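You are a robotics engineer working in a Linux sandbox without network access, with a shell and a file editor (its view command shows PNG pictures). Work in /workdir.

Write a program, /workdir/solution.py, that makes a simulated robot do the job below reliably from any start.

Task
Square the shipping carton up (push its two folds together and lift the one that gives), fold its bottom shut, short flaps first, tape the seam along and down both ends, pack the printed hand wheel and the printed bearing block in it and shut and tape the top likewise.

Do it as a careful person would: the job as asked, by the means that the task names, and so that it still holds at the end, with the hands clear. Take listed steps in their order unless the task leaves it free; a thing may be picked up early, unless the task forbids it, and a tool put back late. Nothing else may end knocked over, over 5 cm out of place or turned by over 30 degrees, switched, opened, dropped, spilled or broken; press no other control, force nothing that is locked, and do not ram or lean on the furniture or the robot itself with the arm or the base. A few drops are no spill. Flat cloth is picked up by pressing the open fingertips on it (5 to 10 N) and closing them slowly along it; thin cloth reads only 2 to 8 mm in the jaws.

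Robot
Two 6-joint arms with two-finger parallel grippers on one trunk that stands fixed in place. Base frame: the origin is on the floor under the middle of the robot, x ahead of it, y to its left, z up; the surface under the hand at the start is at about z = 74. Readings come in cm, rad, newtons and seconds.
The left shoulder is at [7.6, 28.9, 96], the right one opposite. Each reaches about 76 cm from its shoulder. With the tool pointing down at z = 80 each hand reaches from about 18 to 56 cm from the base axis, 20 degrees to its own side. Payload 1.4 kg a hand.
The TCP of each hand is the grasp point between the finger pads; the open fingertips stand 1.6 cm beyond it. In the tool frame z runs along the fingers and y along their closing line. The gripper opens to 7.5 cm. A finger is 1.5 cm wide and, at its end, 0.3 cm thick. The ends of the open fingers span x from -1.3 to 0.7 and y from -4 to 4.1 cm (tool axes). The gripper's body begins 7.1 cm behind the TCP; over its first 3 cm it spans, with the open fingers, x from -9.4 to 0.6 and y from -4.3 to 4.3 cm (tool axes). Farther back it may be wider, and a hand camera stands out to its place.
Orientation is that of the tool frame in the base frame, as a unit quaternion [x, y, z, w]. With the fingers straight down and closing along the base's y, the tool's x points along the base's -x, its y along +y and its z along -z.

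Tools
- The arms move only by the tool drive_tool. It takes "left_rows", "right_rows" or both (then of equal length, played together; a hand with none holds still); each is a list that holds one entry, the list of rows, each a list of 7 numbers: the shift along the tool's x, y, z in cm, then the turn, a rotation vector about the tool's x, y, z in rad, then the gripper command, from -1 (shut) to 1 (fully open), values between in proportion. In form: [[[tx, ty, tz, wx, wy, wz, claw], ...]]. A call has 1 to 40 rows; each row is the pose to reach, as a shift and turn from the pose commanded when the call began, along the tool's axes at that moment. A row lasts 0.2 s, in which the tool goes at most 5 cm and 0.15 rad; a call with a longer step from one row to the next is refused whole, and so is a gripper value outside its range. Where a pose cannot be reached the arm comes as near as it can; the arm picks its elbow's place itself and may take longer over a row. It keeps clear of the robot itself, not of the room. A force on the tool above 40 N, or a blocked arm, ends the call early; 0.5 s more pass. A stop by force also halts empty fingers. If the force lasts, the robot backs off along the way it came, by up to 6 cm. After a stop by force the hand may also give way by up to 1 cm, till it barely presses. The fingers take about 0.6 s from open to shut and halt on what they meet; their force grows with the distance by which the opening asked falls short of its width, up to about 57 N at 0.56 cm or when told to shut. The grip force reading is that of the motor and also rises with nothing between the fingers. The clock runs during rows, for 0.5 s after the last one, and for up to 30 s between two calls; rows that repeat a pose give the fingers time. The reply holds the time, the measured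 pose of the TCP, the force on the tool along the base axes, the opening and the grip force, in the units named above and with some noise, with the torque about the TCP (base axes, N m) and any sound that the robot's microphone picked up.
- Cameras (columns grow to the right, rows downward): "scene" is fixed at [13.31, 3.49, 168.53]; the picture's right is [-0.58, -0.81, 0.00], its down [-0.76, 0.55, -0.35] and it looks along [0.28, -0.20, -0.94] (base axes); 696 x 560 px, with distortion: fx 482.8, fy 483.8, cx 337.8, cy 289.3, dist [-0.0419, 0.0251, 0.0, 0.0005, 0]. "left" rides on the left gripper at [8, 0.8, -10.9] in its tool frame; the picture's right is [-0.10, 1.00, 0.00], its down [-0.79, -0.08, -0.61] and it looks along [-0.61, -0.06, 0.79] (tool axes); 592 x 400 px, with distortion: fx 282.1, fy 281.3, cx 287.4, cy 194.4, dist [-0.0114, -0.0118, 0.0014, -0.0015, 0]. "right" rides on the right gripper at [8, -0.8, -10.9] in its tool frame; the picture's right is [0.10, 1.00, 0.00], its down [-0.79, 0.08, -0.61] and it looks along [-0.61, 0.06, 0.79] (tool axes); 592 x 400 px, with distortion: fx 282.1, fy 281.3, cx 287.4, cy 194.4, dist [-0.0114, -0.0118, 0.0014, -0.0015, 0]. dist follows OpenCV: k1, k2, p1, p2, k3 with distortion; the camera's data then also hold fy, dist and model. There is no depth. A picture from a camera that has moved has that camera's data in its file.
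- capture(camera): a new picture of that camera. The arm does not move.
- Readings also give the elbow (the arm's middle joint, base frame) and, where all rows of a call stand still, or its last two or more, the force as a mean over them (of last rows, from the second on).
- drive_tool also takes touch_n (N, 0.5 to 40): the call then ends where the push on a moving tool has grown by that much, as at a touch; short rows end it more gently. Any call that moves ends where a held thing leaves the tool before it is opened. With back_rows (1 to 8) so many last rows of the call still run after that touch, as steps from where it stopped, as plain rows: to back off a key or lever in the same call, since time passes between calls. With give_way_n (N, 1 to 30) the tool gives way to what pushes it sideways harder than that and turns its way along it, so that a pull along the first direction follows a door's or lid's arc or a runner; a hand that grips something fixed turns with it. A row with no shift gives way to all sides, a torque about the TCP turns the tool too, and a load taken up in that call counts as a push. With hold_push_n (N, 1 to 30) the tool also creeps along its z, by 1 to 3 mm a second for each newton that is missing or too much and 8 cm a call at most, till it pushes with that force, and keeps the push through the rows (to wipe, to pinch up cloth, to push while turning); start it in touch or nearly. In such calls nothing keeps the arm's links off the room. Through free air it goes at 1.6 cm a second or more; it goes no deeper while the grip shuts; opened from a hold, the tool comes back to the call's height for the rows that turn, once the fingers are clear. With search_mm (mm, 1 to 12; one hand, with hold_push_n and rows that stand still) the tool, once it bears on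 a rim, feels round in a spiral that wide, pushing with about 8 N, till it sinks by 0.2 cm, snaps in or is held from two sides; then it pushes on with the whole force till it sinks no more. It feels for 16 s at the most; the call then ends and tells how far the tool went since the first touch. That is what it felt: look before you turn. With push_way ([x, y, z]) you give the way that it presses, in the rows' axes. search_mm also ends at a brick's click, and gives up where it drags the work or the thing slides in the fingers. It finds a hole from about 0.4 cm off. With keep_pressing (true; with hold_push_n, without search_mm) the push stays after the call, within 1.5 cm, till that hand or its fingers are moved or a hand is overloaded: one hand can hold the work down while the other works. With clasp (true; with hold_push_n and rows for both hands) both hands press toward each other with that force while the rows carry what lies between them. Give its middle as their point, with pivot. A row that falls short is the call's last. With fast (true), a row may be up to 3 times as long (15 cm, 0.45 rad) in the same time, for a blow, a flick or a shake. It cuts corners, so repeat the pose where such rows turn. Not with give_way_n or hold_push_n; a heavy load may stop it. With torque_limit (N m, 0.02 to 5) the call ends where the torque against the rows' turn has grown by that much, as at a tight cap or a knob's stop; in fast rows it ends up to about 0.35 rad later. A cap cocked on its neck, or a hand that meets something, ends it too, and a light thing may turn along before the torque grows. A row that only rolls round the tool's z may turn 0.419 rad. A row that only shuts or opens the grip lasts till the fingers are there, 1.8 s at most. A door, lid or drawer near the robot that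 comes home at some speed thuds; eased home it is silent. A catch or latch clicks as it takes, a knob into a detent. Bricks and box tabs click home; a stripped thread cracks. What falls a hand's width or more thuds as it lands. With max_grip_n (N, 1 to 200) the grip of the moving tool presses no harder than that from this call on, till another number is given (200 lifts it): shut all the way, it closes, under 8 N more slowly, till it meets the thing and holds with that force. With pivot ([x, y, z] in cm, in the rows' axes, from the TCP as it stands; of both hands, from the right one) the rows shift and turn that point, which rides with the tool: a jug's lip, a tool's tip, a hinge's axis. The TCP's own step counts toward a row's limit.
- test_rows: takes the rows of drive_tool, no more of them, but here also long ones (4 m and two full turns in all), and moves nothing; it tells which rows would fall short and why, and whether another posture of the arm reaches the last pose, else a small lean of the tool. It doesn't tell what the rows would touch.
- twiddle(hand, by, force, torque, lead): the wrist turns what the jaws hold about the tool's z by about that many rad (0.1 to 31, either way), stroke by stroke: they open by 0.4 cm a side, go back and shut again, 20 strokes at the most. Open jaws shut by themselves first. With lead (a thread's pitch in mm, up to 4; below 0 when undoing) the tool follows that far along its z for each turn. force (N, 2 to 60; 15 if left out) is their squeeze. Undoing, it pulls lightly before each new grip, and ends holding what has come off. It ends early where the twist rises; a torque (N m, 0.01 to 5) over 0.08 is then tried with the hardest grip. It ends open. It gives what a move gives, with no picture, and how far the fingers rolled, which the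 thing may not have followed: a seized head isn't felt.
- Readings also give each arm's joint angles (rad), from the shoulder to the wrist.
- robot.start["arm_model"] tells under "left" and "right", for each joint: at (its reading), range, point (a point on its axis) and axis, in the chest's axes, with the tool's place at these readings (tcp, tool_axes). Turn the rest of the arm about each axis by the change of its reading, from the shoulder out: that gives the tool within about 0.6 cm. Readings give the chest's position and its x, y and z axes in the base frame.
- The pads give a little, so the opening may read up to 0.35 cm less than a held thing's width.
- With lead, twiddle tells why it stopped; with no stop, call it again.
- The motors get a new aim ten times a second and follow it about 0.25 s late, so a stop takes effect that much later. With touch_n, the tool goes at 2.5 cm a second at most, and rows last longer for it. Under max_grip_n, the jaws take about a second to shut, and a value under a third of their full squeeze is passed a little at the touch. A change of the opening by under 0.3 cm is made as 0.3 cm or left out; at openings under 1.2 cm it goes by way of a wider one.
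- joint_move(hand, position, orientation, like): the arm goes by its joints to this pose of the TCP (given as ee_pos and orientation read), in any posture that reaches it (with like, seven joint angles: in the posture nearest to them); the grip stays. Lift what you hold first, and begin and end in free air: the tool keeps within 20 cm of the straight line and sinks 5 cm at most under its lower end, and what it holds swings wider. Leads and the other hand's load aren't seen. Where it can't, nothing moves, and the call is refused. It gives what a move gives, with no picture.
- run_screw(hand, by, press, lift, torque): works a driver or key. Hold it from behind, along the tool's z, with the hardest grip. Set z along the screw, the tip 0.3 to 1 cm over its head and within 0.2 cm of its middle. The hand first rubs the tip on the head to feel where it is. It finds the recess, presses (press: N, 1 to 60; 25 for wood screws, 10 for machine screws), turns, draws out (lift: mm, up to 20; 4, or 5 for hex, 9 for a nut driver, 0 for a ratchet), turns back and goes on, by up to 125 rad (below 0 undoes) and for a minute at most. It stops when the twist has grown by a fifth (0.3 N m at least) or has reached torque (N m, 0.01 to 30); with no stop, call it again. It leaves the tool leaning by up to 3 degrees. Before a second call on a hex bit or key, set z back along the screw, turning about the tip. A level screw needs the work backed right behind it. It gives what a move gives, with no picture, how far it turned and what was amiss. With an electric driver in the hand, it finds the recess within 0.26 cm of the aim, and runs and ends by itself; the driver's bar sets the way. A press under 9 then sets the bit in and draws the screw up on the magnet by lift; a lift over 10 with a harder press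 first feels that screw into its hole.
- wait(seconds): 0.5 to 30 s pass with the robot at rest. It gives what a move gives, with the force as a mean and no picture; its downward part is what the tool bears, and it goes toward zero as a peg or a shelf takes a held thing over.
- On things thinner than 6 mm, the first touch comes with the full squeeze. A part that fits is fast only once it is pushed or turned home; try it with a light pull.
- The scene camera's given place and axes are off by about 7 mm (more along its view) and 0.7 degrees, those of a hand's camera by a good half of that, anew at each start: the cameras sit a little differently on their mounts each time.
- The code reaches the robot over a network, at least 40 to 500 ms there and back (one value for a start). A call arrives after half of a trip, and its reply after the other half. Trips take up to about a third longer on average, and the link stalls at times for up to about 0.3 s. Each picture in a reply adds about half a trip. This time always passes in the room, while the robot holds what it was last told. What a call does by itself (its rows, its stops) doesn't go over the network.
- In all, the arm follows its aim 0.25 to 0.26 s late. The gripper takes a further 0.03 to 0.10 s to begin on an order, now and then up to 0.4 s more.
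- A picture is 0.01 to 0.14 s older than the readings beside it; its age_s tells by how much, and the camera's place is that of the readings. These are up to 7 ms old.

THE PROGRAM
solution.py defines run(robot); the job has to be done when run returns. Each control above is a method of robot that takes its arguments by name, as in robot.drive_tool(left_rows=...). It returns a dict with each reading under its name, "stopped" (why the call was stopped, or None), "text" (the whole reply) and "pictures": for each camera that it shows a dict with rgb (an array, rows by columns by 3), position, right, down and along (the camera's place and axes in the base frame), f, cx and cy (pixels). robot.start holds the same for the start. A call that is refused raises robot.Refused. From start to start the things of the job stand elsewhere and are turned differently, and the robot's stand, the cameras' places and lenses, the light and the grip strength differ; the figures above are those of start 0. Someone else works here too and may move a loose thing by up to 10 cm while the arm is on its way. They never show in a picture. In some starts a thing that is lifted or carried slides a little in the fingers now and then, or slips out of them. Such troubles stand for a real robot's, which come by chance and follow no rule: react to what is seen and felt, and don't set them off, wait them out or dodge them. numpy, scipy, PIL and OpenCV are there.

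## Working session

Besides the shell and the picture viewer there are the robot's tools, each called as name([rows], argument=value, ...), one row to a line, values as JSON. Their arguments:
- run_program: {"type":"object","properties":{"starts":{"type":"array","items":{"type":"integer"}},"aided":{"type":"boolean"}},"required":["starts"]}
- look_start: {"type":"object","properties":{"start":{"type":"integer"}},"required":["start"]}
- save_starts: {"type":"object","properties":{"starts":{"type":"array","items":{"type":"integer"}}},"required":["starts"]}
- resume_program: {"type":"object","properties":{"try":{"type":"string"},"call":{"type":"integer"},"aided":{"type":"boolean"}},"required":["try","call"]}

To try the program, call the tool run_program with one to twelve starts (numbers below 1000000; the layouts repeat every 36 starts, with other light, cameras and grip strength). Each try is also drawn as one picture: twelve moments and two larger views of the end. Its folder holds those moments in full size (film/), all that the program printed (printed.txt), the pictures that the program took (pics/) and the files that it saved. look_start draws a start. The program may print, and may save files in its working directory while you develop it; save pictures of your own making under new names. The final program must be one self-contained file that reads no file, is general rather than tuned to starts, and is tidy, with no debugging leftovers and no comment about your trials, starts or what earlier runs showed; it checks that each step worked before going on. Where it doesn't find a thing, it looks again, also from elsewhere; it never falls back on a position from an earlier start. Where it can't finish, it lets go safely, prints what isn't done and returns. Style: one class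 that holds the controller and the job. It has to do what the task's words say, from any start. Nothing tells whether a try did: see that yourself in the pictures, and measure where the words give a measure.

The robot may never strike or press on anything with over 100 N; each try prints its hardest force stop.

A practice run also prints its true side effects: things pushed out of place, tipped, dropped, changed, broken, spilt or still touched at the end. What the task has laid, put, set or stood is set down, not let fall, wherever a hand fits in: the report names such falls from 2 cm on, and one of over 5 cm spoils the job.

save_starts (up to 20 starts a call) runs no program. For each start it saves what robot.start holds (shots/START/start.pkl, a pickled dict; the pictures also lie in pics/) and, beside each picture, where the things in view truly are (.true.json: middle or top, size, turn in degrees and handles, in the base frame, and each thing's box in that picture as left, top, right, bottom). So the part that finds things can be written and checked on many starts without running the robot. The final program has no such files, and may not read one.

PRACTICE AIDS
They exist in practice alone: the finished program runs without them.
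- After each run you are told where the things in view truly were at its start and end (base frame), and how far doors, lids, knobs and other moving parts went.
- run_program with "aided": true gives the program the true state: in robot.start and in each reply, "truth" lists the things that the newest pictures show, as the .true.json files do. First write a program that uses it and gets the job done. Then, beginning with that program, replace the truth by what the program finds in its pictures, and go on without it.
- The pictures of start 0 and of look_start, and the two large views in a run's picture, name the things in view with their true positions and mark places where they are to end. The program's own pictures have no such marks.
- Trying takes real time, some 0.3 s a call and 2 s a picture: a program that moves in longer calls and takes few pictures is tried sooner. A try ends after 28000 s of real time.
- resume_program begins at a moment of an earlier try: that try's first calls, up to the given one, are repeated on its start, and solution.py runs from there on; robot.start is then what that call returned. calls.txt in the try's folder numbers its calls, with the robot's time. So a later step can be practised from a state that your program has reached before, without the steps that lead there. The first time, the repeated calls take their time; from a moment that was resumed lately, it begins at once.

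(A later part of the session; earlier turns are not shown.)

```bash
cd /workdir && cat src/1_geo.py src/3_see.py
```

```text
"""Squares up a flat shipping carton, shuts and tapes its bottom, packs two printed parts and shuts and tapes the top.

Lengths are in cm, forces in N, angles in degrees (joint angles in rad). A pose is (position, axes) in the base frame.
"""
import re
from collections import Counter, namedtuple
from contextlib import suppress
from itertools import chain, product

import cv2
import numpy as np
from scipy.optimize import least_squares, minimize
from scipy.spatial.transform import Rotation as Rot


def top_rated(*options):
    """Like max, for options that begin with their merit."""
    return max(*options, key=lambda option: option[0])


def V(*numbers):
    return np.array(numbers, float)


def unit(v):
    return np.asarray(v, float) / np.linalg.norm(v, axis=-1, keepdims=True)


def sin(angle):
    return np.sin(np.radians(angle))


def cos(angle):
    return np.cos(np.radians(angle))


def wrap(angle, period=360):
    return (angle + period / 2) % period - period / 2


def heading(angle):
    return V(cos(angle), sin(angle), 0)


def azimuth(v):
    return np.degrees(np.arctan2(v[1], v[0]))


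def spin(axis, rad):
    """Rotation matrices about a coordinate axis, one for each angle."""
    i, j = (axis + 1) % 3, (axis + 2) % 3
    R = np.zeros(np.shape(rad) + (3, 3))
    R[..., axis, axis] = 1
    R[..., i, i] = R[..., j, j] = np.cos(rad)
    R[..., j, i] = np.sin(rad)
    R[..., i, j] = -R[..., j, i]
    return R


def Rx(angle):
    return spin(0, np.radians(angle))


def Ry(angle):
    return spin(1, np.radians(angle))


def Rz(angle):
    return spin(2, np.radians(angle))


def frame(z, x):
    """Axes with this z, and with an x as near to the given one as can be."""
    z = unit(z)
    x = unit(x - z * (z @ x))
    return np.column_stack([x, np.cross(z, x), z])


def leaning(toward, tilt):
    """Fingers that point down and lean toward a level direction, with the camera under them."""
    return frame(toward * sin(tilt) - Z * cos(tilt), -toward)


def between(a, b, share):
    turn = Rot.from_matrix(a[1].T @ b[1]).as_rotvec()
    return a[0] + share * (b[0] - a[0]), a[1] @ Rot.from_rotvec(share * turn).as_matrix()


def apart(a, b):
    """Distance and angle (rad) between two poses."""
    return np.linalg.norm(a[0] - b[0]), np.arccos(np.clip((np.trace(a[1].T @ b[1]) - 1) / 2, -1, 1))


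def box_distance(points, box):
    centre, R, half = box
    d = np.abs((points - centre) @ R) - half
    return np.linalg.norm(np.maximum(d, 0), axis=-1) + np.minimum(d.max(-1), 0)


X, Y, Z = np.eye(3)
DOWN = leaning(X, 0)
TABLE = 74.0
MIDDLE = V(43, -10, TABLE + 8)  # of the room in which the work is done

# The arms. The left one is the mirror image of the right one.
HANDS = ("left", "right")
SIDE = {"left": 1.0, "right": -1.0}
OTHER = {"left": "right", "right": "left"}
SHOULDER = V(6, -30, 96)
LOW = V(-2.583, -1.536, 0.035, -1.536, 0.035, -2.059)
HIGH = V(3.019, 2.059, 3.054, 1.536, 3.107, 2.059)
STIFFNESS = V(296, 320, 320, 8.8, 8.8, 8.8)  # N m per rad, from the command to the true joint
FLEX = 0.25  # give that the readings don't show, as a share of that which they show
SLACK = np.radians(V(0.3, 0.7, 0.6, 4, 1.1, 3.5))  # how far the joints' readings may be off
TRUED = V(0, 0.5, 2, 0.64, 1.57, 0)  # at these joint angles the tool's place is read rightly all the same
TIP, LENS = V(0, 0, 1.6), V(8, 0, -10.9)
TRUNK = (V(2, 0, 60), np.eye(3), V(15.8, 45, 29))
POST, POST_RADIUS = V(-6.4, 0), 5.5
# Balls (x, y, z, radius) that cover the upper arm, the forearm, the wrist, the hand and a shut finger.
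BALLS = [np.array(balls, float) for balls in (
    [(0, 0, 7, 5), (0, 0, 13, 4.5), (0, 0, 19, 4.5), (0, 0, 26.4, 5.5)],
    [(4, 0, 5, 5), (10, 0, 6, 4), (15, 0, 6, 3.8), (20, 0, 6, 3.8), (24.5, 0, 6, 4.5)],
    [(3.7, 0, 3, 4.2), (7.4, 0, 0, 3.8), (7.4, 0, 6, 3.8)],
    [(-4.4, 0, -13.5, 3.4), (-4.4, 0, -10.3, 3.2), (-8.2, 0, -9, 2), (-1.5, 2.4, -7.5, 2.3), (-1.5, -2.4, -7.5, 2.3),
     (-4.5, 2.6, -7.5, 2.2), (-4.5, -2.6, -7.5, 2.2), (-7.4, 2.4, -7.2, 2.3), (-7.4, -2.4, -7.2, 2.3),
     (0.5, 0, -12.3, 1.5), (3, 0, -12.3, 1.5), (5.5, 0, -12.3, 1.5), (8.4, -0.8, -12.2, 2.2)],
    [(0, 0.2, 0.9, 0.8), (-0.4, 0.4, -0.7, 1.2), (-1.2, 0.7, -2.6, 1.7), (-1.2, 1.1, -5, 1.8), (-3.4, 1.1, -4.4, 1.8),
     (-6.6, 1.1, -5.9, 1.8)])]
RADII = np.concatenate([balls[:, 3] for balls in BALLS + BALLS[-1:]])


def links(hand, q):
    """Frames of upper arm, forearm, wrist and tool for joint angles of shape (..., 6)."""
    q = np.moveaxis(np.asarray(q, float), -1, 0)
    R0 = spin(2, q[0])
    p1, R1 = SHOULDER + R0 @ V(2, 0, 0), R0 @ spin(1, q[1])
    p2, R2 = p1 + R1 @ V(0, 0, 26.4), R1 @ spin(1, q[2] - np.pi / 2)
    p3, R3 = p2 + R2 @ V(24.5, 0, 6), R2 @ spin(1, q[3])
    R4 = R3 @ spin(2, np.pi / 2 - q[4]) @ spin(0, q[5]) @ Ry(90)
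    p4 = p3 + R3 @ V(7.4, 0, 0) + R4 @ V(4.4, 0, 16.63)
    mirror = V(1, -SIDE[hand], 1)
    return [(p * mirror, R * np.outer(mirror, mirror)) for p, R in ((p1, R1), (p2, R2), (p3, R3), (p4, R4))]


def forward(hand, q):
    return links(hand, q)[-1]


def inverse(hand, pose):
    """Joint angles for a pose, and the room (rad) that is left to their limits: below 0 it is out of reach."""
    mirror = V(1, -SIDE[hand], 1)
    p, R = pose[0] * mirror, pose[1] * np.outer(mirror, mirror)
    wrist = p - R @ V(4.4, 0, 16.63) - SHOULDER
    q1 = np.arctan2(wrist[1], wrist[0])
    A = spin(2, -q1) @ R
    yaw = np.arcsin(np.clip(A[1, 2], -1, 1))
    pitch = (np.arctan2(-A[2, 2], A[0, 2]) + np.pi / 2) % (2 * np.pi) - np.pi / 2
    B = (spin(1, pitch) @ spin(2, yaw)).T @ A
    out, up = np.hypot(*wrist[:2]) - 2 - 7.4 * np.cos(pitch), wrist[2] + 7.4 * np.sin(pitch)
    upper, fore, span = 26.4, np.hypot(24.5, 6), np.hypot(out, up)
    bend = np.arccos(np.clip((span ** 2 - upper ** 2 - fore ** 2) / (2 * upper * fore), -1, 1))
    q2 = np.arctan2(out, up) - np.arctan2(fore * np.sin(bend), upper + fore * np.cos(bend))
    q3 = bend + np.arctan2(6, 24.5)
    q = V(q1, q2, q3, pitch - q2 - q3 + np.pi / 2, np.pi / 2 - yaw, np.arctan2(B[2, 1], B[1, 1]))
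    return q, min((q - LOW).min(), (HIGH - q).min(), (upper + fore - span) / 10)


def drift(hand, slack):
    return forward(hand, TRUED + slack)[0] - forward(hand, TRUED)[0]


def actual(hand, pose, slack):
    """Where the tool truly is at a pose that the robot reads or is told, if its joints are off by the slack."""
    p, R = forward(hand, inverse(hand, pose)[0] + slack)
    return p - drift(hand, slack), R


def nominal(hand, pose, slack):
    """What to tell the robot to get a pose, or a near one if it lies a little beyond the joints' limits."""
    pose = (pose[0] + drift(hand, slack), pose[1])

    def miss(q):
        p, R = forward(hand, q + slack)
        return np.r_[p - pose[0], 15 * Rot.from_matrix(R @ pose[1].T).as_rotvec()]
    q = np.clip(inverse(hand, pose)[0] - slack, LOW + 0.006, HIGH - 0.006)
    if np.linalg.norm(miss(q)) > 0.01:
        q = least_squares(miss, q, bounds=(LOW + 0.005, HIGH - 0.005), max_nfev=15).x
        if np.linalg.norm(miss(q)) > 4:
            raise Trouble("a pose is out of reach")
    return forward(hand, q)


def pushing(hand, pose, *loads):
    """The command under which the soft arm rests at this pose and exerts the loads: (point in tool axes, force)."""
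    q = inverse(hand, pose)[0]
    p, R = forward(hand, q + 1e-5 * np.vstack([np.zeros(6), np.eye(6)]))
    for point, force in loads:
        moved = p + R @ point
        q = q + (moved[1:] - moved[0]) @ force * 1e3 / STIFFNESS
    return forward(hand, q)


def touching(hand, place, R, force=(0, 0, 0), tip=TIP):
    """The command that puts the fingertips at a place, pushing with a force."""
    pose = (place - R @ tip, R)
    return pushing(hand, pose, (tip, force)) if np.any(force) and inverse(hand, pose)[1] > -0.1 else pose


def arm_balls(hand, q, width, load=None):
    """Middles and radii of the balls that cover an arm and its load (balls in tool axes)."""
    mirror = V(1, -SIDE[hand], 1)
    finger = BALLS[4][:, :3] + V(0, width / 2, 0)
    tool = [BALLS[3][:, :3] * mirror, finger, finger * V(1, -1, 1)] + ([] if load is None else [load[:, :3]])
    local = [balls[:, :3] * mirror for balls in BALLS[:3]] + [np.vstack(tool)]
    middles = [p[..., None, :] + points @ np.swapaxes(R, -1, -2) for (p, R), points in zip(links(hand, q), local)]
    return np.concatenate(middles, -2), RADII if load is None else np.r_[RADII, load[:, 3]]


# The carton. Its axes run along the long walls, across them and from bottom to top. Shear is the angle between
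# the walls; flaps are the angles (90 is shut) at the bottom and at the top, each long, short, long and short.
Carton = namedtuple("Carton", "centre axes shear flaps")
LONG, SHORT, WALL, FLAP, BOARD = 10.68, 7.68, 4.8, 7.6, 0.35
CREASE = (19, 26)  # N cm that bend a short flap and a long one
LYING = np.column_stack([Y, Z, X])
BOTTOM_UP = np.column_stack([X, -Y, -Z])


def panels(carton):
    """Corners of the four walls and the eight flaps."""
    across = V(-cos(carton.shear), sin(carton.shear), 0)
    posts = [LONG * a * X + SHORT * b * across for a, b in ((-1, -1), (1, -1), (1, 1), (-1, 1))]
    a, b = np.array(posts), np.roll(posts, -1, 0)
    along, half = np.array([X, across, -X, -across]), (WALL - V(0, 0.4, 0, 0.4))[:, None] * Z
    quads = [[a - half, b - half, b + half, a + half]]
    for end, angles in zip((-1, 1), carton.flaps[..., None]):
        c, d = a + 0.3 * along + end * half, b - 0.3 * along + end * half
        out = FLAP * (cos(angles) * end * Z + sin(angles) * along[:, [1, 0, 2]] * V(-1, 1, 0))
        quads.append([c, d, d + out, c + out])
    return carton.centre + np.swapaxes(quads, 1, 2).reshape(12, 4, 3) @ carton.axes.T


def resting(place, axes, shear, flaps):
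    """A carton that rests on the table. The flaps may be given in pairs: bottom short and long, top short and long."""
    flaps = np.array(flaps, float).reshape(2, -1)
    carton = Carton(V(place[0], place[1], 0), axes, shear, flaps if flaps.size == 8 else flaps[:, [1, 0, 1, 0]])
    return carton._replace(centre=carton.centre + Z * (TABLE + BOARD / 2 - panels(carton)[..., 2].min()))


def standing(carton):
    return abs(carton.axes[2, 2]) > 0.5


def carton_box(carton):
    local = (panels(carton).reshape(-1, 3) - carton.centre) @ carton.axes
    low, high = local.min(0) - BOARD / 2, local.max(0) + BOARD / 2
    return carton.centre + carton.axes @ (low + high) / 2, carton.axes, (high - low) / 2


# Loose things lie at a middle and a yaw. The gun's axes run to its nose, to the left of that and up as it lies.
Thing = namedtuple("Thing", "centre yaw")
PARTS = ("block", "wheel")
SIZE = {"block": V(7.2, 2.8, 3.4), "wheel": V(5.1, 5.1, 3.0), "gun": V(30.7, 12.5, 5.8)}
GUN_BALLS = np.array([(3.6, 0.75, 0, 6), (-13, -1.85, 0, 3), (-9, -1.85, 0, 3), (-4.5, -1.85, 0, 3),
                      (10.3, -2.5, 0, 3), (13.6, -4, 1.4, 2.2), (13.6, -4, -1.4, 2.2)])
GUN_GRIP = V(-6.5, -1.85, -0.5)
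GUN_HOLD = Ry(-10) @ DOWN @ Rz(180)  # the tool's axes in the gun's while taping
GUN_WEIGHT, GUN_MIDDLE = 4.3, V(1.5, 0, 0)
ROLLER, ROLLER_RADIUS = V(14.15, -5.05, 0), 1.2
REACH = LONG + 2.2  # from the carton's middle to the roller on an end wall
# The roller's outermost places (along, beside and over the seam) and the gun's pitch there.
FAR_WAY = ((7.5, -14, -3, 86), (15, 0, -3, 88), (13, 0, -5.2, 88), (13.5, 0, 3, 86), (7.6, 0, 1.2, 82))
NEAR_WAY = ((-7.7, 0, 1.2, 48), (-14.5, 0, -1, 36), (-13, 0, -5.2, 36))
SEAM_PITCH = (-11, -9.5, -7, -2, 3, 9), (36, 42, 50, 65, 78, 83)  # places along the seam, and the gun's pitch there
ASIDE = (0, 0.9, -0.9, 1.8, -1.8, 2.9, -2.9, 4, -4)  # where to try beside the seam if the tape doesn't take


def thing_balls(name, thing):
    balls = {"gun": GUN_BALLS, "wheel": np.array([(0, 0, -0.5, 2.8)]),
             "block": np.array([(-2, 0, -0.5, 2.1), (0, 0, 0, 2), (2, 0, -0.5, 2.1)])}[name]
    return np.column_stack([thing.centre + balls[:, :3] @ Rz(thing.yaw).T, balls[:, 3]])


class Trouble(Exception):
    """A step did not go as it should."""


    # ---------------------------------------------------------------- seeing

    def capture(self, camera):
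        """A view by a camera, set right as far as that is known, with the arms blanked out."""
        self.now = {**self.now, **self.robot.capture(camera=camera)}
        view = view_of(self.now["pictures"][camera])
        if camera == "scene":
            view = view._replace(lens=view.lens + self.lens_error)
            view = against(view, self.backdrop) if self.backdrop else view
        else:
            (read, read_axes), (place, axes) = self.read(camera), self.pose(camera)
            view = view._replace(eye=place + axes @ read_axes.T @ (view.eye - read),
                                 axes=axes @ read_axes.T @ view.axes)
        for hand in set(HANDS) - {camera}:
            middles, radii = arm_balls(hand, self.joints(hand), self.width[hand], self.load[hand])
            for pixel, distance, radius in zip(project(view, middles), depth(view, middles), radii + 1):
                if distance > radius and np.abs(pixel).max() < 3000:
                    cv2.circle(view.open, tuple(np.int32(pixel)), int(radius * view.lens[0] / distance), 0, -1)
        return view

    def sight(self, hand, q, targets):
        """Room between an arm and the scene camera's lines of sight to the targets."""
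        middles, radii = arm_balls(hand, q, self.width[hand], self.load[hand])
        offset = middles - self.eye
        along = np.maximum(offset @ unit(targets - self.eye).T, 0)
        return (np.sqrt(np.maximum((offset ** 2).sum(-1)[..., None] - along ** 2, 0)).min(-1) - radii).min(-1)

    def look(self, targets):
        """Takes the arms out of the scene camera's view of the targets and gives that view."""
        goals = {}
        for hand in HANDS:
            now = self.joints(hand)
            if self.sight(hand, now, targets) > 1.5:
                continue
            poses = [(V(6, 30 * SIDE[hand], height) + reach * heading(SIDE[hand] * swing),
                      Rz(SIDE[hand] * swing) @ leaning(X, tilt))
                     for swing, reach, height, tilt in product(range(-15, 106, 15), (24, 32, 42), (86, 98), (0, 30))]
            poses = [pose for pose in poses if inverse(hand, pose)[1] > 0.1]
            q = np.array([inverse(hand, pose)[0] for pose in poses])
            merit = (np.minimum(self.sight(hand, q, targets), 4)
                     + 10 * np.minimum(self.clearance(hand, q, without=("arm",)) - 4, 0)
                     - np.abs(q - now).max(1) - 0.3 * np.abs(q - now).sum(1))
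            if np.abs(q - now).max(1)[np.argmax(merit)] > 0.1:
                goals[hand] = poses[np.argmax(merit)]
        if goals:
            self.travel(goals)
        return self.capture("scene")

    def views(self, targets, count=4):
        """One view of the targets after another: by the scene camera, then by the hands' cameras, each time from the
        place that shows best what they haven't shown yet."""
        if self.overhead:
            yield self.look(targets)
        options, wanted = [], np.ones(len(targets))
        for hand, swing, reach, height, tilt in product(
                HANDS, range(-75, 76, 15), range(20, 50, 6), (96, 102), (0, 12, 25)):
            p, R = V(6, 30 * SIDE[hand], height) + reach * heading(swing), leaning(heading(swing), tilt)
            q, room = inverse(hand, (p, R))
            if room > 0.05 and self.clearance(hand, q, 7.5, ("arm",)) > 2:
                rays = unit(targets - p - R @ LENS)
                ahead, aside = np.degrees(np.arcsin(rays @ R[:, :2] * (-1, 1))).T
                shown = ramp(np.abs(ahead - 28), 25, 15) * ramp(np.abs(aside), 40, 25)
                options.append((shown * rays[:, 2] ** 2, hand, (p, R, 7.5)))
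        for _ in range(min(count, len(options))):
            shown, hand, pose = options.pop(np.argmax([option[0] @ wanted for option in options]))
            wanted *= 1 - 0.9 * shown
            options = [(merit * (0.5 if apart(other, pose)[0] < 8 else 1), by, other) for merit, by, other in options]
            self.give_room(hand)
            self.travel({hand: pose})
            self.wait(0.5)
            yield self.capture(hand)
            if self.overhead:
                yield self.capture("scene")

    def survey(self):
        """Finds the table's edges and the things on it, and sets the arms and the scene camera right."""
        self.carton, self.things, self.backdrop, self.edge = None, {}, None, 18
        self.see_layout()
        self.calibrate()
        self.see_layout()
        if self.overhead:
            self.backdrop = blanked(self.capture("scene"), self.carton, 6)
        self.find_missing()
        self.gun_home = self.things["gun"]
        self.plan_stands()

    def see_layout(self):
        found = False
        for view in self.views(V(*product((28, 45, 62), range(-62, 26, 12), [TABLE])), 7):
            found = found or self.see_table(view)
            if found:
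                low = (self.carton.centre[0] + 8, -50)
                share, place, yaw = spot(blanked(view, self.carton), "leaflet", low, (95, 20), range(-16, 17, 8))
                if share > 0.3:
                    self.leaflet = Thing(place - X, yaw - 2)
                    return
        raise Trouble("the " + ("leaflet" if found else "carton") + " is not to be seen")

    def see_table(self, view):
        """Reads the flat carton, the loose things and the table's edges from a view, if it shows the whole carton."""
        share, place, yaw = spot(view, "flat carton", (25, -50), (68, 20), range(-90, 90, 10))
        guesses = [resting(place, Rz(yaw + flip) @ LYING, 2, (0, 0, 0, 0)) for flip in (0, 180)]
        if share < 0.6 or in_sight(view, guesses[0]) < 0.75:
            return False
        judge = carton_judge(view)
        self.carton = self.seen = top_rated(fit_carton(judge, guess, 0.4) for guess in guesses)[1]
        self.things = {name: thing for name in SIZE if (thing := self.locate(view, name))}
        places = np.array([thing.centre for thing in self.things.values()] + [self.carton.centre + V(-9, 12, 0)])
        edge, side = table_edges(view)
        self.edge, self.side = min(edge, places[:, 0].min() - 2), max(side, places[:, 1].max() + 2)
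        return True

    def vantages(self, hand):
        """Poses from which a hand's camera sees the flat carton's whole outline, from one side after another."""
        for aside in (0, 35, -35, 18, -18):
            toward, options = heading(azimuth(self.carton.centre - SHOULDER * V(1, -SIDE[hand], 1)) + aside), []
            for tilt, distance, ahead in product(range(0, 41, 5), (34, 38, 42, 46), (25, 30)):
                eye, R = self.carton.centre - distance * leaning(toward, tilt + ahead)[:, 2], leaning(toward, tilt)
                q, reach = inverse(hand, (eye - R @ LENS, R))
                if reach > 0.1 and self.clearance(hand, q, 0, ("arm",)) > 3:
                    cut = ramp(unit(panels(self.carton) - eye) @ R[:, 0], -0.1, 0.1).max()
                    options.append((tilt + ahead + distance + 80 * cut, (eye - R @ LENS, R)))
            if options:
                yield min(options, key=lambda option: option[0])[1]

    def calibrate(self):
        """Finds the errors of the joints' readings and of the scene camera that best explain how the flat carton shows
        to the hands' cameras."""
        carton, sightings = self.carton, []

        def miss(x):
            misses = [x]
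            for hand, pose, middle, axes in sightings:
                own = x[3:12] if hand == "left" else x[12:]
                p, R = actual(hand, pose, own[:6] * SLACK)
                misses += [(p + R @ (middle + 0.3 * own[6:]) - carton.centre - V(*doubt * x[:2], BOARD)) / 0.25,
                           Rot.from_matrix(R @ axes @ carton.axes.T @ Rz(-0.6 * doubt * x[2])).as_rotvec() / 0.015]
            return np.concatenate(misses)
        x, doubt = np.zeros(21), 0.9 if self.overhead else 4
        for hand in HANDS:
            self.give_room(hand)
            count = 0
            for pose in self.vantages(hand):
                self.travel({hand: (*pose, 0)})
                self.wait(0.5)
                view = self.capture(hand)
                seen, (p, R) = sighting(view, carton), self.pose(hand)
                if misfit(view, seen) < 0.15:
                    read = nominal(hand, (p, R), self.slack[hand])
                    sightings.append((hand, read, R.T @ (seen.centre - p), R.T @ seen.axes))
                    x = least_squares(miss, x, loss="soft_l1", f_scale=1.5).x
                    self.slack = {"left": x[3:9] * SLACK, "right": x[12:18] * SLACK}
                    count += 1
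                if count == 3:
                    break
            if not count:
                raise Trouble("the " + hand + " hand's camera does not see the carton")
        self.carton = self.seen = resting(carton.centre + doubt * x[:3], Rz(0.6 * doubt * x[2]) @ carton.axes,
                                          carton.shear, carton.flaps)
        view = self.capture("scene")
        self.lens_error[2:] += project(view, carton.centre) - project(view, self.carton.centre)

    def locate(self, view, name, near=None, least=0.5):
        """A part or the gun as it shows in a view, anywhere on the table or near a place; or None."""
        low, high = ((16, -80 if name == "gun" else -50), (82, 36)) if near is None else (near - 12, near + 12)
        found = spot(view, name, low, high, YAWS[name])
        if name == "block" and found[0] < 0.48:
            found = top_rated(found, spot(view, "block on its side", low, high, range(-180, 180, 20)))
        share, place, yaw = found
        return Thing(place + SIZE[name][2] / 2 * Z, yaw) if share > least and place[0] > self.edge - 2 else None

    def find(self, name):
        """Looks for a loose thing all over the table. A part may be in the carton."""
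        areas = [V(*product((28, 45, 62), range(-64, -15, 12) if name == "gun" else range(-22, 27, 12), [TABLE]))]
        if name in PARTS and self.top_is_up():
            areas.insert(0, self.carton.centre + V(*product((-4, 4), (-4, 4), [-3])))
        found = (self.locate(view, name, least=0.35 if name in PARTS else 0.5)
                 for view in chain(*map(self.views, areas)))
        thing = next(filter(None, found), None)
        if thing and not (name in self.packed and self.holds(thing)):
            self.things[name] = thing
            self.packed.discard(name)
        elif name not in self.packed:
            raise Trouble("the " + name + " is not to be seen")

    def holds(self, thing):
        return self.top_is_up() and box_distance(thing.centre + Z, carton_box(self.carton)) < 0

    def find_missing(self):
        for name in sorted(set(SIZE) - set(self.things) - self.packed):
            self.find(name)

    def see_close(self, hand, name):
        """Looks at a thing with the hand that is about to take it."""
        known = self.things.pop(name)
        thing = self.locate(self.capture(hand), name, known.centre, 0.15 if name == "gun" else 0.3)
        if thing is None:
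            raise Trouble("the " + name + " is gone")
        turned = wrap(thing.yaw - known.yaw, 360 if name == "gun" else 180) * (name != "wheel")
        shift = thing.centre - known.centre
        off = np.linalg.norm(shift + (Rz(known.yaw + turned) - Rz(known.yaw)) @ GUN_GRIP * (name == "gun"))
        if off > 2.5 or abs(turned) > 20:
            self.things[name], self.seen_close = thing, name
            raise Trouble("the " + name + " was moved")
        trust = np.interp(max(off, abs(turned) / 7), (1.2, 2.5), (0.35, 0.8))
        self.things[name] = Thing(known.centre + trust * shift, known.yaw + trust * turned)
        return self.things[name]

    def see_carton(self):
        """Sees how the carton lies now, starting from how it should, and where the other things are. Gives the view."""
        for view in self.views(np.vstack([panels(self.carton), panels(self.seen)]).reshape(-1, 3)):
            judge = carton_judge(view)
            folded = standing(self.carton) and self.seen.flaps[int(self.top_is_up()), ::2].min() > 40
            bends = range(42, 97, 6) if folded else range(-30, 121, 6)
            merit, carton = fit_carton(judge, self.carton, 1.3, bends)
            for limit, guesses in ((0.08, lambda: [fit_carton(judge, self.carton, 4)[1], self.seen]),
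                                   (0.2, lambda: tumbled(view, judge, self.seen))):
                for guess in guesses() if misfit(view, carton) > limit else []:
                    merit, carton = top_rated((merit + 10, carton), fit_carton(judge, guess, 2, bends))
                    merit = judge(carton)
            if misfit(view, carton) < 0.25 and in_sight(view, carton) > 0.6:
                self.carton = self.seen = carton
                self.jammed = self.jammed and carton.flaps[int(self.top_is_up()), 1::2].min() < 15
                if self.rolled:
                    self.taped, self.rolled = self.taped + bool(not standing(carton) or tape_shows(view, carton)), False
                for name in set(self.things) - {self.seen_close}:
                    thing = self.things[name]
                    self.things[name] = self.locate(blanked(view, carton), name, thing.centre, 0.62) or thing
                self.seen_close = None
                return view
        raise Trouble("the carton is not to be seen")

    def check_carton(self):
        """Makes sure that the carton was not moved while the hands came to it."""
        if not self.overhead:
            return
        judge = carton_judge(self.capture("scene"))
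        merit, carton = fit_carton(judge, self.carton, 4)
        if merit > judge(self.carton) + 45 and apart(carton, self.carton)[0] > 2:
            self.carton = carton
            raise Trouble("the carton was moved")
```

```bash
cd /workdir && cat src/5_tape.py
```

```text
    # ---------------------------------------------------------------- the tape gun

    @staticmethod
    def gun_pose(gun, hold, grip=GUN_GRIP):
        return gun.centre + Rz(gun.yaw) @ grip, Rz(gun.yaw) @ hold

    @staticmethod
    def gun_load(hold, grip):
        return np.column_stack([(GUN_BALLS[:, :3] - grip) @ hold, GUN_BALLS[:, 3]])

    def taping_ease(self, gun):
        """How well the right hand can take the gun for taping as it lies."""
        pose = self.gun_pose(gun, GUN_HOLD)
        return self.ease("right", [pose, self.above(pose, 8)], 5.2, ("gun", "arm"))

    def take_gun(self, hold, grip=GUN_GRIP):
        """Takes the gun by its handle. Gives the place where it lay."""
        self.travel({"right": (*self.above(self.gun_pose(self.things["gun"], hold, grip), 8), 6.5)})
        gun = self.see_close("right", "gun")
        self.gun_home, self.gun_taken = self.gun_home if self.gun_taken else gun, True
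        pose = self.gun_pose(gun, hold, grip)
        self.follow({"right": [self.above(pose, 5), pose]}, speed=1.5)
        del self.things["gun"]
        if not 1.5 < self.grip(0, "right") < 3.2:
            self.follow({"right": [(*pose, 6.5), self.above(pose, 8)]})
            raise Trouble("the fingers missed the gun's handle")
        self.load["right"] = self.gun_load(hold, grip)
        self.put_down["right"] = lambda: self.bring_gun(gun, hold, grip)
        return gun

    def lift_gun(self, hold, grip=GUN_GRIP):
        self.follow({"right": [self.carrying(self.shifted("right", 7 * Z), hold, grip)]}, speed=1.2, hold=0)

    def bring_gun(self, goal, hold, grip=GUN_GRIP):
        self.give_room("right")
        pose = self.gun_pose(goal, hold, grip)
        self.travel({"right": self.carrying((pose[0] + 7 * Z, pose[1]), hold, grip)}, speed=2.5)
        self.set_gun_down(goal, hold, grip)

    @staticmethod
    def carrying(pose, hold, grip, share=1.0):
        return pushing("right", pose, ((GUN_MIDDLE - grip) @ hold, share * GUN_WEIGHT * Z))

    def set_gun_down(self, gun, hold, grip=GUN_GRIP):
        pose = self.gun_pose(gun, hold, grip)
        self.follow({"right": [self.carrying((pose[0] + 0.6 * Z, pose[1]), hold, grip), pose]}, speed=1)
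        self.let_go("right", "gun")
        self.things["gun"] = gun
        self.follow({"right": [self.above(pose, 8)]}, hold=0)

    def swivel_gun(self, goal):
        """Takes the gun from its handle's end and lays it at the goal."""
        gun, options = self.things["gun"], []
        for pitch, roll, back in product((0, 12, 24, 36), (0, -10, -20), (0, 2.5)):
            hold, grip = Rx(roll) @ Ry(-pitch) @ DOWN, GUN_GRIP - back * X
            poses = [self.gun_pose(place, hold, grip) for place in (gun, goal)]
            ease = self.ease("right", poses + [self.above(pose, 8) for pose in poses], 5.2, ("gun", "arm"))
            options.append((ease - pitch / 200 - back / 10 + roll / 50, hold, grip))
        _, hold, grip = top_rated(options)
        gun = self.take_gun(hold, grip)
        first, last = (self.gun_pose(place, hold, grip) for place in (gun, goal))
        if abs(first[0][1] - last[0][1]) > 12:
            self.lift_gun(hold, grip)
            return self.bring_gun(goal, hold, grip)
        self.follow({"right": [self.carrying((p + 2 * Z, R), hold, grip) for p, R in
                               (first, between(first, last, 0.5), last)]}, speed=1.2, turn=0.09, hold=0)
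        self.set_gun_down(goal, hold, grip)

    def gun_rest(self):
        """Where to lay the gun so that the hand gets the grip that taping needs: at home, or swung round near it."""
        if self.taping_ease(self.gun_home) >= 0.9:
            return self.gun_home
        handle = self.gun_pose(self.gun_home, DOWN)[0]
        handle[0] = min(handle[0], max(self.edge + 11, 33))
        places = [Thing(handle - Rz(yaw) @ GUN_GRIP, yaw) for yaw in range(20, 85, 5)]
        return max(places, key=lambda place: self.taping_ease(place) - place.yaw / 1000)

    # ---------------------------------------------------------------- taping

    def seam_axes(self):
        """Axes along the seam away from the robot, to its left and up."""
        return Rz(self.long_axis())

    def roller_pose(self, place, pitch):
        """The hand's pose that puts the gun's roller at a place, given in the seam's axes from the middle of the top.
        An offset to the side comes mostly from the gun sitting askew in the fingers."""
        gun = self.seam_axes() @ Ry(pitch) @ Rx(90) @ Ry(2 * self.offset[1])
        return self.rim() + BOARD / 2 * Z + self.seam_axes() @ place + gun @ (GUN_GRIP - ROLLER), gun @ GUN_HOLD

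    def roller_command(self, place, pitch, force=(0, 0, 0)):
        return pushing("right", self.roller_pose(place + self.trim + self.offset, pitch),
                       ((GUN_MIDDLE - GUN_GRIP) @ GUN_HOLD, GUN_WEIGHT * Z),
                       ((ROLLER - GUN_GRIP) @ GUN_HOLD, self.seam_axes() @ force))

    def roller(self):
        """Where the readings put the roller, in the seam's axes."""
        p, R = self.pose("right")
        return (p + R @ GUN_HOLD.T @ (ROLLER - GUN_GRIP) - self.rim() - BOARD / 2 * Z) @ self.seam_axes() - self.offset

    def roll(self, place, pitch, force=(0, 0, 0), steer=(1, 1, 1), tries=1, speed=0.8):
        """Moves the roller and corrects its place along the axes that are steered. Counts the rips of drawn tape."""
        rips = 0
        for _ in range(tries):
            self.follow({"right": [self.roller_command(place, pitch, force)]}, speed=speed)
            rips += self.heard.count("rip")
            error = (place - self.roller()) * steer
            self.trim = np.clip(self.trim + 0.7 * error, -2.5, 2.5)
            if np.abs(error).max() < 0.3:
                break
        return rips

    def feel(self, place, pitch, toward, force=2.5):
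        """Pushes the gun on a face of the carton that it should meet at this place, and corrects the offset by that."""
        for depth in (0, 1.5, 3):
            self.roll(place + depth * toward, pitch, force * toward, 1 - np.abs(toward))
            beyond = (self.roller() - place) @ toward
            if beyond < depth + 0.6:
                self.offset = self.offset + beyond * toward
                return
        raise Trouble("the gun does not meet the carton")

    def gun_joints(self, way):
        """The right arm's joint angles along a way of the roller, and the least room to their limits."""
        solved = [inverse("right", self.roller_pose(V(*place), pitch)) for *place, pitch in way]
        return np.array([q for q, _ in solved]), min(reach for _, reach in solved)

    def press_seam(self, along, stops, skews, way):
        """Ease and commands, one for each (height, force, opening), for the left hand to bear on both long flaps
        while the gun goes its way."""
        right, options = self.gun_joints(way)[0], []
        for skew, tilt in product(skews, (42, 50, 58)):
            R = leaning(heading(self.long_axis() + skew), tilt)
            poses = [(*touching("left", self.rim() + self.seam_axes() @ V(along, 0, BOARD / 2 + height), R, -force * Z,
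                                V(0.6, 0, 1.6)), width) for height, force, width in stops]
            left = np.tile(inverse("left", poses[-1])[0], (len(way), 1))
            room = self.clearance("left", left, stops[-1][2], ("carton",), right).min()
            options.append((min(self.ease("left", poses), room / 2 + 0.5) + room / 1000, poses))
        return top_rated(options)

    def flap_press(self):
        stops = (7, 0, 7.5), (4, 0, 7.5), (2, 6, 7), (1, 10.5, 6), (0.5, 13, 5.5), (0, 15, 5)
        return self.press_seam(-3, stops, (-25,), FAR_WAY)

    def anchor_press(self):
        stops = (5, 0, 1.5), (0.3, 0, 1.5), (0, 8, 1.5), (0, 13, 1.5), (0, 17, 1.5)
        return self.press_seam(5, stops, (-75, -60, -45), NEAR_WAY)

    def bear_down(self, poses):
        """Presses the left hand on the seam, through these poses or until it presses hard enough."""
        self.travel({"left": poses[0]})
        if self.way_out.get("right") is None:
            self.check_carton()
        self.way_out["left"] = lambda: self.follow({"left": [poses[1][:2], poses[0][:2]]}, speed=1.5, hold=0)
        for way in [poses[1:3]] + [[pose] for pose in poses[3:]]:
            self.follow({"left": way}, speed=1)
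            if self.now["left_wrist_force"][2] > 24:
                return

    def leave_seam(self):
        """Takes the roller off the carton and upward, which cuts the tape."""
        along, _, height = self.roller()
        along += 2 * np.sign(along) * (height < 0)
        pitch = np.interp(along, (-11, -7, -2, 3, 9), (46, 50, 65, 78, 86))
        self.follow({"right": [self.roller_command(V(along, 0, height), pitch)]}, speed=0.8)
        self.follow({"right": [self.roller_command(V(along, 0, 8), max(pitch, 60))]}, speed=1.5)

    def tape(self):
        """Holds the long flaps down and rolls tape up the far wall, along the seam and down the near wall."""
        self.trim, self.offset = np.zeros(3), np.zeros(3)
        self.give_room("right")
        rest = self.gun_rest()
        self.take_gun(GUN_HOLD)
        self.lift_gun(GUN_HOLD)
        self.bear_down(self.flap_press()[1])
        if self.tip("left")[2] > self.rim()[2] + 2.4:
            raise Trouble("the long flaps don't lie flat")
        self.set_flaps(1, 90)
        self.travel({"right": self.roller_command(V(7.5, -6, 5), 86)}, speed=2.5)
        self.way_out["right"] = self.leave_seam
        self.feel_for_carton()
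        self.tape_wall(REACH, 88, -4.5 * X, (-2.6, -4, -5.2, -4, -2.6, -0.9))
        self.tape_far_end()
        self.way_out.pop("left")()
        self.travel({"left": self.shifted("left", self.seam_axes() @ V(-2, 20, 2))})
        self.tape_top()
        self.roll_top(-7.7, 2)
        self.bear_down(self.anchor_press()[1])
        self.tape_near_end()
        self.tape_wall(-REACH, 36, V(4.2, 0, -0.5), (-2.6, -1.2, -2.6, -4, -5.2))
        self.rolled = True
        for hand in HANDS[::-1]:
            self.way_out.pop(hand)()
        self.bring_gun(rest, GUN_HOLD)

    def tape_wall(self, along, pitch, force, heights):
        """Rolls up and down a wall, and again a little to the side until the tape rips to the end of the way."""
        middle, total = self.offset[1], 0
        for attempt, aside in enumerate(ASIDE):
            self.offset[1] = middle + aside
            if attempt:
                self.roll(V(along + np.sign(along) * 0.8, 0, heights[0]), pitch, tries=2)
            rips = [self.roll(V(along, 0, height), pitch, force, (0, 1, 1)) for height in heights]
            total += sum(rips)
            if sum(rips) >= 2 and any(rips[-2:]):
                return
        if total < 4:
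            raise Trouble("the tape does not take on the end wall")
        self.offset[1] = middle

    def feel_for_carton(self):
        """Touches the carton's top and far wall with the gun, to learn how far off the readings are."""
        self.roll(V(7.5, -6, 3.2), 86)
        self.feel(V(7.5, -6, ROLLER_RADIUS), 86, -Z, 3.5)
        across = V(7.5, -6, 3), V(REACH + 2, 0, 3)
        self.follow({"right": [self.roller_command(place, 87) for place in across]}, hold=0)
        self.roll(V(REACH + 2, 0, -3), 88, tries=2, speed=1.5)
        self.feel(V(REACH, 0, -3), 88, -X)

    def roll_top(self, along, force=7):
        """Rolls to a place on the seam. Gives the count of rips, or None if the roller has dropped over an edge."""
        rips = self.roll(V(along, 0, ROLLER_RADIUS), np.interp(along, *SEAM_PITCH), -force * Z, (1, 1, 0))
        drop = ROLLER_RADIUS + 0.5 - self.roller()[2]
        if drop < 1:
            self.offset[2] -= drop
            return rips

    def land(self, along):
        """Sets the roller on the seam from above."""
        pitch = np.interp(along, *SEAM_PITCH)
        self.roll(V(along, 0, 3.2), pitch, tries=2)
        self.roll(V(along, 0, ROLLER_RADIUS), pitch, -3.5 * Z, (1, 1, 0))
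        self.offset[2] += self.roller()[2] - ROLLER_RADIUS

    def tape_far_end(self):
        """Lifts the roller over the far edge, sets it down and rolls back to that edge."""
        def climb():
            self.trim[0] = 0
            self.roll(V(REACH + 0.8, 0, -0.5), 88, steer=(0, 1, 0))
            self.roll(V(REACH + 0.3, 0, 3.2), 86, tries=2)
            self.land(7.6)
        climb()
        for along in (7.6, 8.4, 9.1, 9.7, 10.2):
            if self.roll_top(along) is None:
                return climb()

    def tape_top(self):
        """Rolls along the seam. Where the tape stops ripping, it sets the roller down anew, a little to the side."""
        along, ripped, attempt, middle = 7.6, 7.6, 0, self.offset[1]
        while along > -7.8:
            rips, reached = self.roll_top(along), self.roller()[0]
            along -= 0.9
            if rips and reached < ripped - 0.5:
                ripped, attempt, middle = reached, 0, self.offset[1]
            elif reached < ripped - 3.2:
                attempt += 1
                if attempt > 4:
                    raise Trouble("the tape does not take on the seam")
                self.trim[:2] = 0
                self.roll(V(reached, 0, 3.2), np.interp(reached, *SEAM_PITCH))
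                self.offset[1], along = middle + 1.25 * ASIDE[attempt], min(ripped + 0.5, 7.6)
                self.land(along)

    def tape_near_end(self):
        """Rolls on until the roller drops over the near edge, and feels for the wall below it."""
        for along in np.arange(-7.7, -15, -0.7):
            if self.roll_top(along, 6) is None:
                break
        else:
            raise Trouble("the gun does not find the near edge")
        self.offset[0] += self.roller()[0] + REACH - 0.6
        self.trim[0] = 0
        self.roll(V(-REACH - 1.2, 0, -1.5), 36, steer=(1, 1, 0))
        self.roll(V(-REACH - 1.2, 0, -3), 36, tries=2)
        self.feel(V(-REACH, 0, -3), 36, X)

    # ---------------------------------------------------------------- the job

    def next_step(self):
        """What is to be done next, by what was last seen: its name, the action and how often it may be tried."""
        carton, top = self.carton, self.taped > 0
        if not self.stands:
            return "find the things", self.survey, 3
        end, gun = "top" if top else "bottom", self.things["gun"]
        if self.taped == 2:
            if np.linalg.norm(gun.centre - self.gun_home.centre) > 2.5 or abs(wrap(gun.yaw - self.gun_home.yaw)) > 14:
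                return "put the tape gun back", lambda: self.swivel_gun(self.gun_home), 5
            return None
        if not standing(carton):
            if carton.shear < 30:
                return "open the flat carton", self.open_up, 16
            return "stand the carton " + ("on its bottom" if top else "up"), self.stand_up, 4
        if top != self.top_is_up():
            return "turn the carton over", self.tip_over, 4 * top
        for name in PARTS:
            fallen = "set down the " + name + " that fell into the carton"
            if top and name not in self.packed and not self.holds(self.things[name]):
                return "pack the " + name, lambda: self.pack(name), 6
            if top and name not in self.packed:
                return fallen, lambda: (self.repack if self.tries[fallen] < 5 else self.leave_fallen)(name), 9
        long, short = carton.flaps[int(top), ::2].min(), carton.flaps[int(top), 1::2].min()
        shorts, longs = (f"fold the {kind} {end} flaps" for kind in ("short", "long"))
        for_shorts, for_longs = (f"turn the carton for its {kind} {end} flaps" for kind in ("short", "long"))
        spread, place = f"spread the long {end} flaps", self.stands[top][0] if top else self.square_place()
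        across = self.stands_at(place, 90, np.clip(self.tries[for_shorts] / 2, 1 if top else 2, 2))
        # Short flaps that stand higher than this would jam the long ones.
        flat = 80 + 6 * across + 5 * self.tries[longs] - 2.5 * self.short_folds * (self.short_folds - 1)
        if long < 35 and short < flat:
            if not top and abs(carton.shear - 90) > 6 and carton.flaps[0, 1::2].max() < 20:
                if not self.stands_at(place, 90, 4):
                    return "turn the carton to square it", lambda: self.turn(place, 90), 4
                return "square the carton", self.twist, 5
            if not across:
                return for_shorts, lambda: self.turn(place, 90), 7
            if self.jammed or (short < 15 and 3.5 < carton.flaps[int(top), ::2].max() and not self.tries[spread]):
                return spread, self.spread, 4
            return shorts, lambda: self.fold(0), 10
        if long < 35:
            half_shut = carton.flaps[int(top), ::2].max() > 35
            if not self.stands_at(*self.stands[top], np.clip(self.tries[for_longs] / 2, 1 + half_shut, 2)):
                return for_longs, lambda: self.turn(*self.stands[top]), 9
            return longs, lambda: self.fold(1), 4
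        if not self.stands_at(*self.stands[top], 2) and self.tries["slide the carton to tape its " + end] < 3:
            return "slide the carton to tape its " + end, lambda: self.shove(*self.stands[top]), 3
        if self.taping_ease(gun) < 0.5:
            return "lay the gun ready", lambda: self.swivel_gun(self.gun_rest()), 10
        return "tape the " + end, self.tape, 5

    def let_loose(self):
        """After a trouble: draws the hands back and sets down what they still hold."""
        self.wait(1)
        for hand in HANDS:
            if self.load[hand] is not None and self.now[hand + "_width"] < 0.6:
                self.load[hand] = None
                del self.put_down[hand]
                if self.way_out.get(hand) == self.leave_seam:
                    del self.way_out[hand]
        for hand in HANDS[::-1]:
            self.attempt(lambda: self.withdraw(hand))
        for put_down in list(self.put_down.values()):
            put_down()

    def attempt(self, *actions):
        """Runs the actions, up to the first trouble. Tells whether there was none."""
        try:
            for action in actions:
                action()
            return True
        except (Trouble, self.robot.Refused) as trouble:
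            self.trouble = str(trouble)
            return False

    def run(self):
        while step := self.next_step():
            name, action, limit = step
            self.tries[name] += 1
            checks = [self.see_carton, self.find_missing] if self.stands else []
            if self.tries[name] > limit or not (self.attempt(action, *checks) or any(
                    self.attempt(self.let_loose, *checks) for _ in range(3))):
                self.attempt(self.let_loose)
                print("Not done: could not", name, "nor do what comes after it. Last trouble:", self.trouble)
                return
        print("Done: the carton is packed and taped.")


def run(robot):
    Job(robot).run()
```

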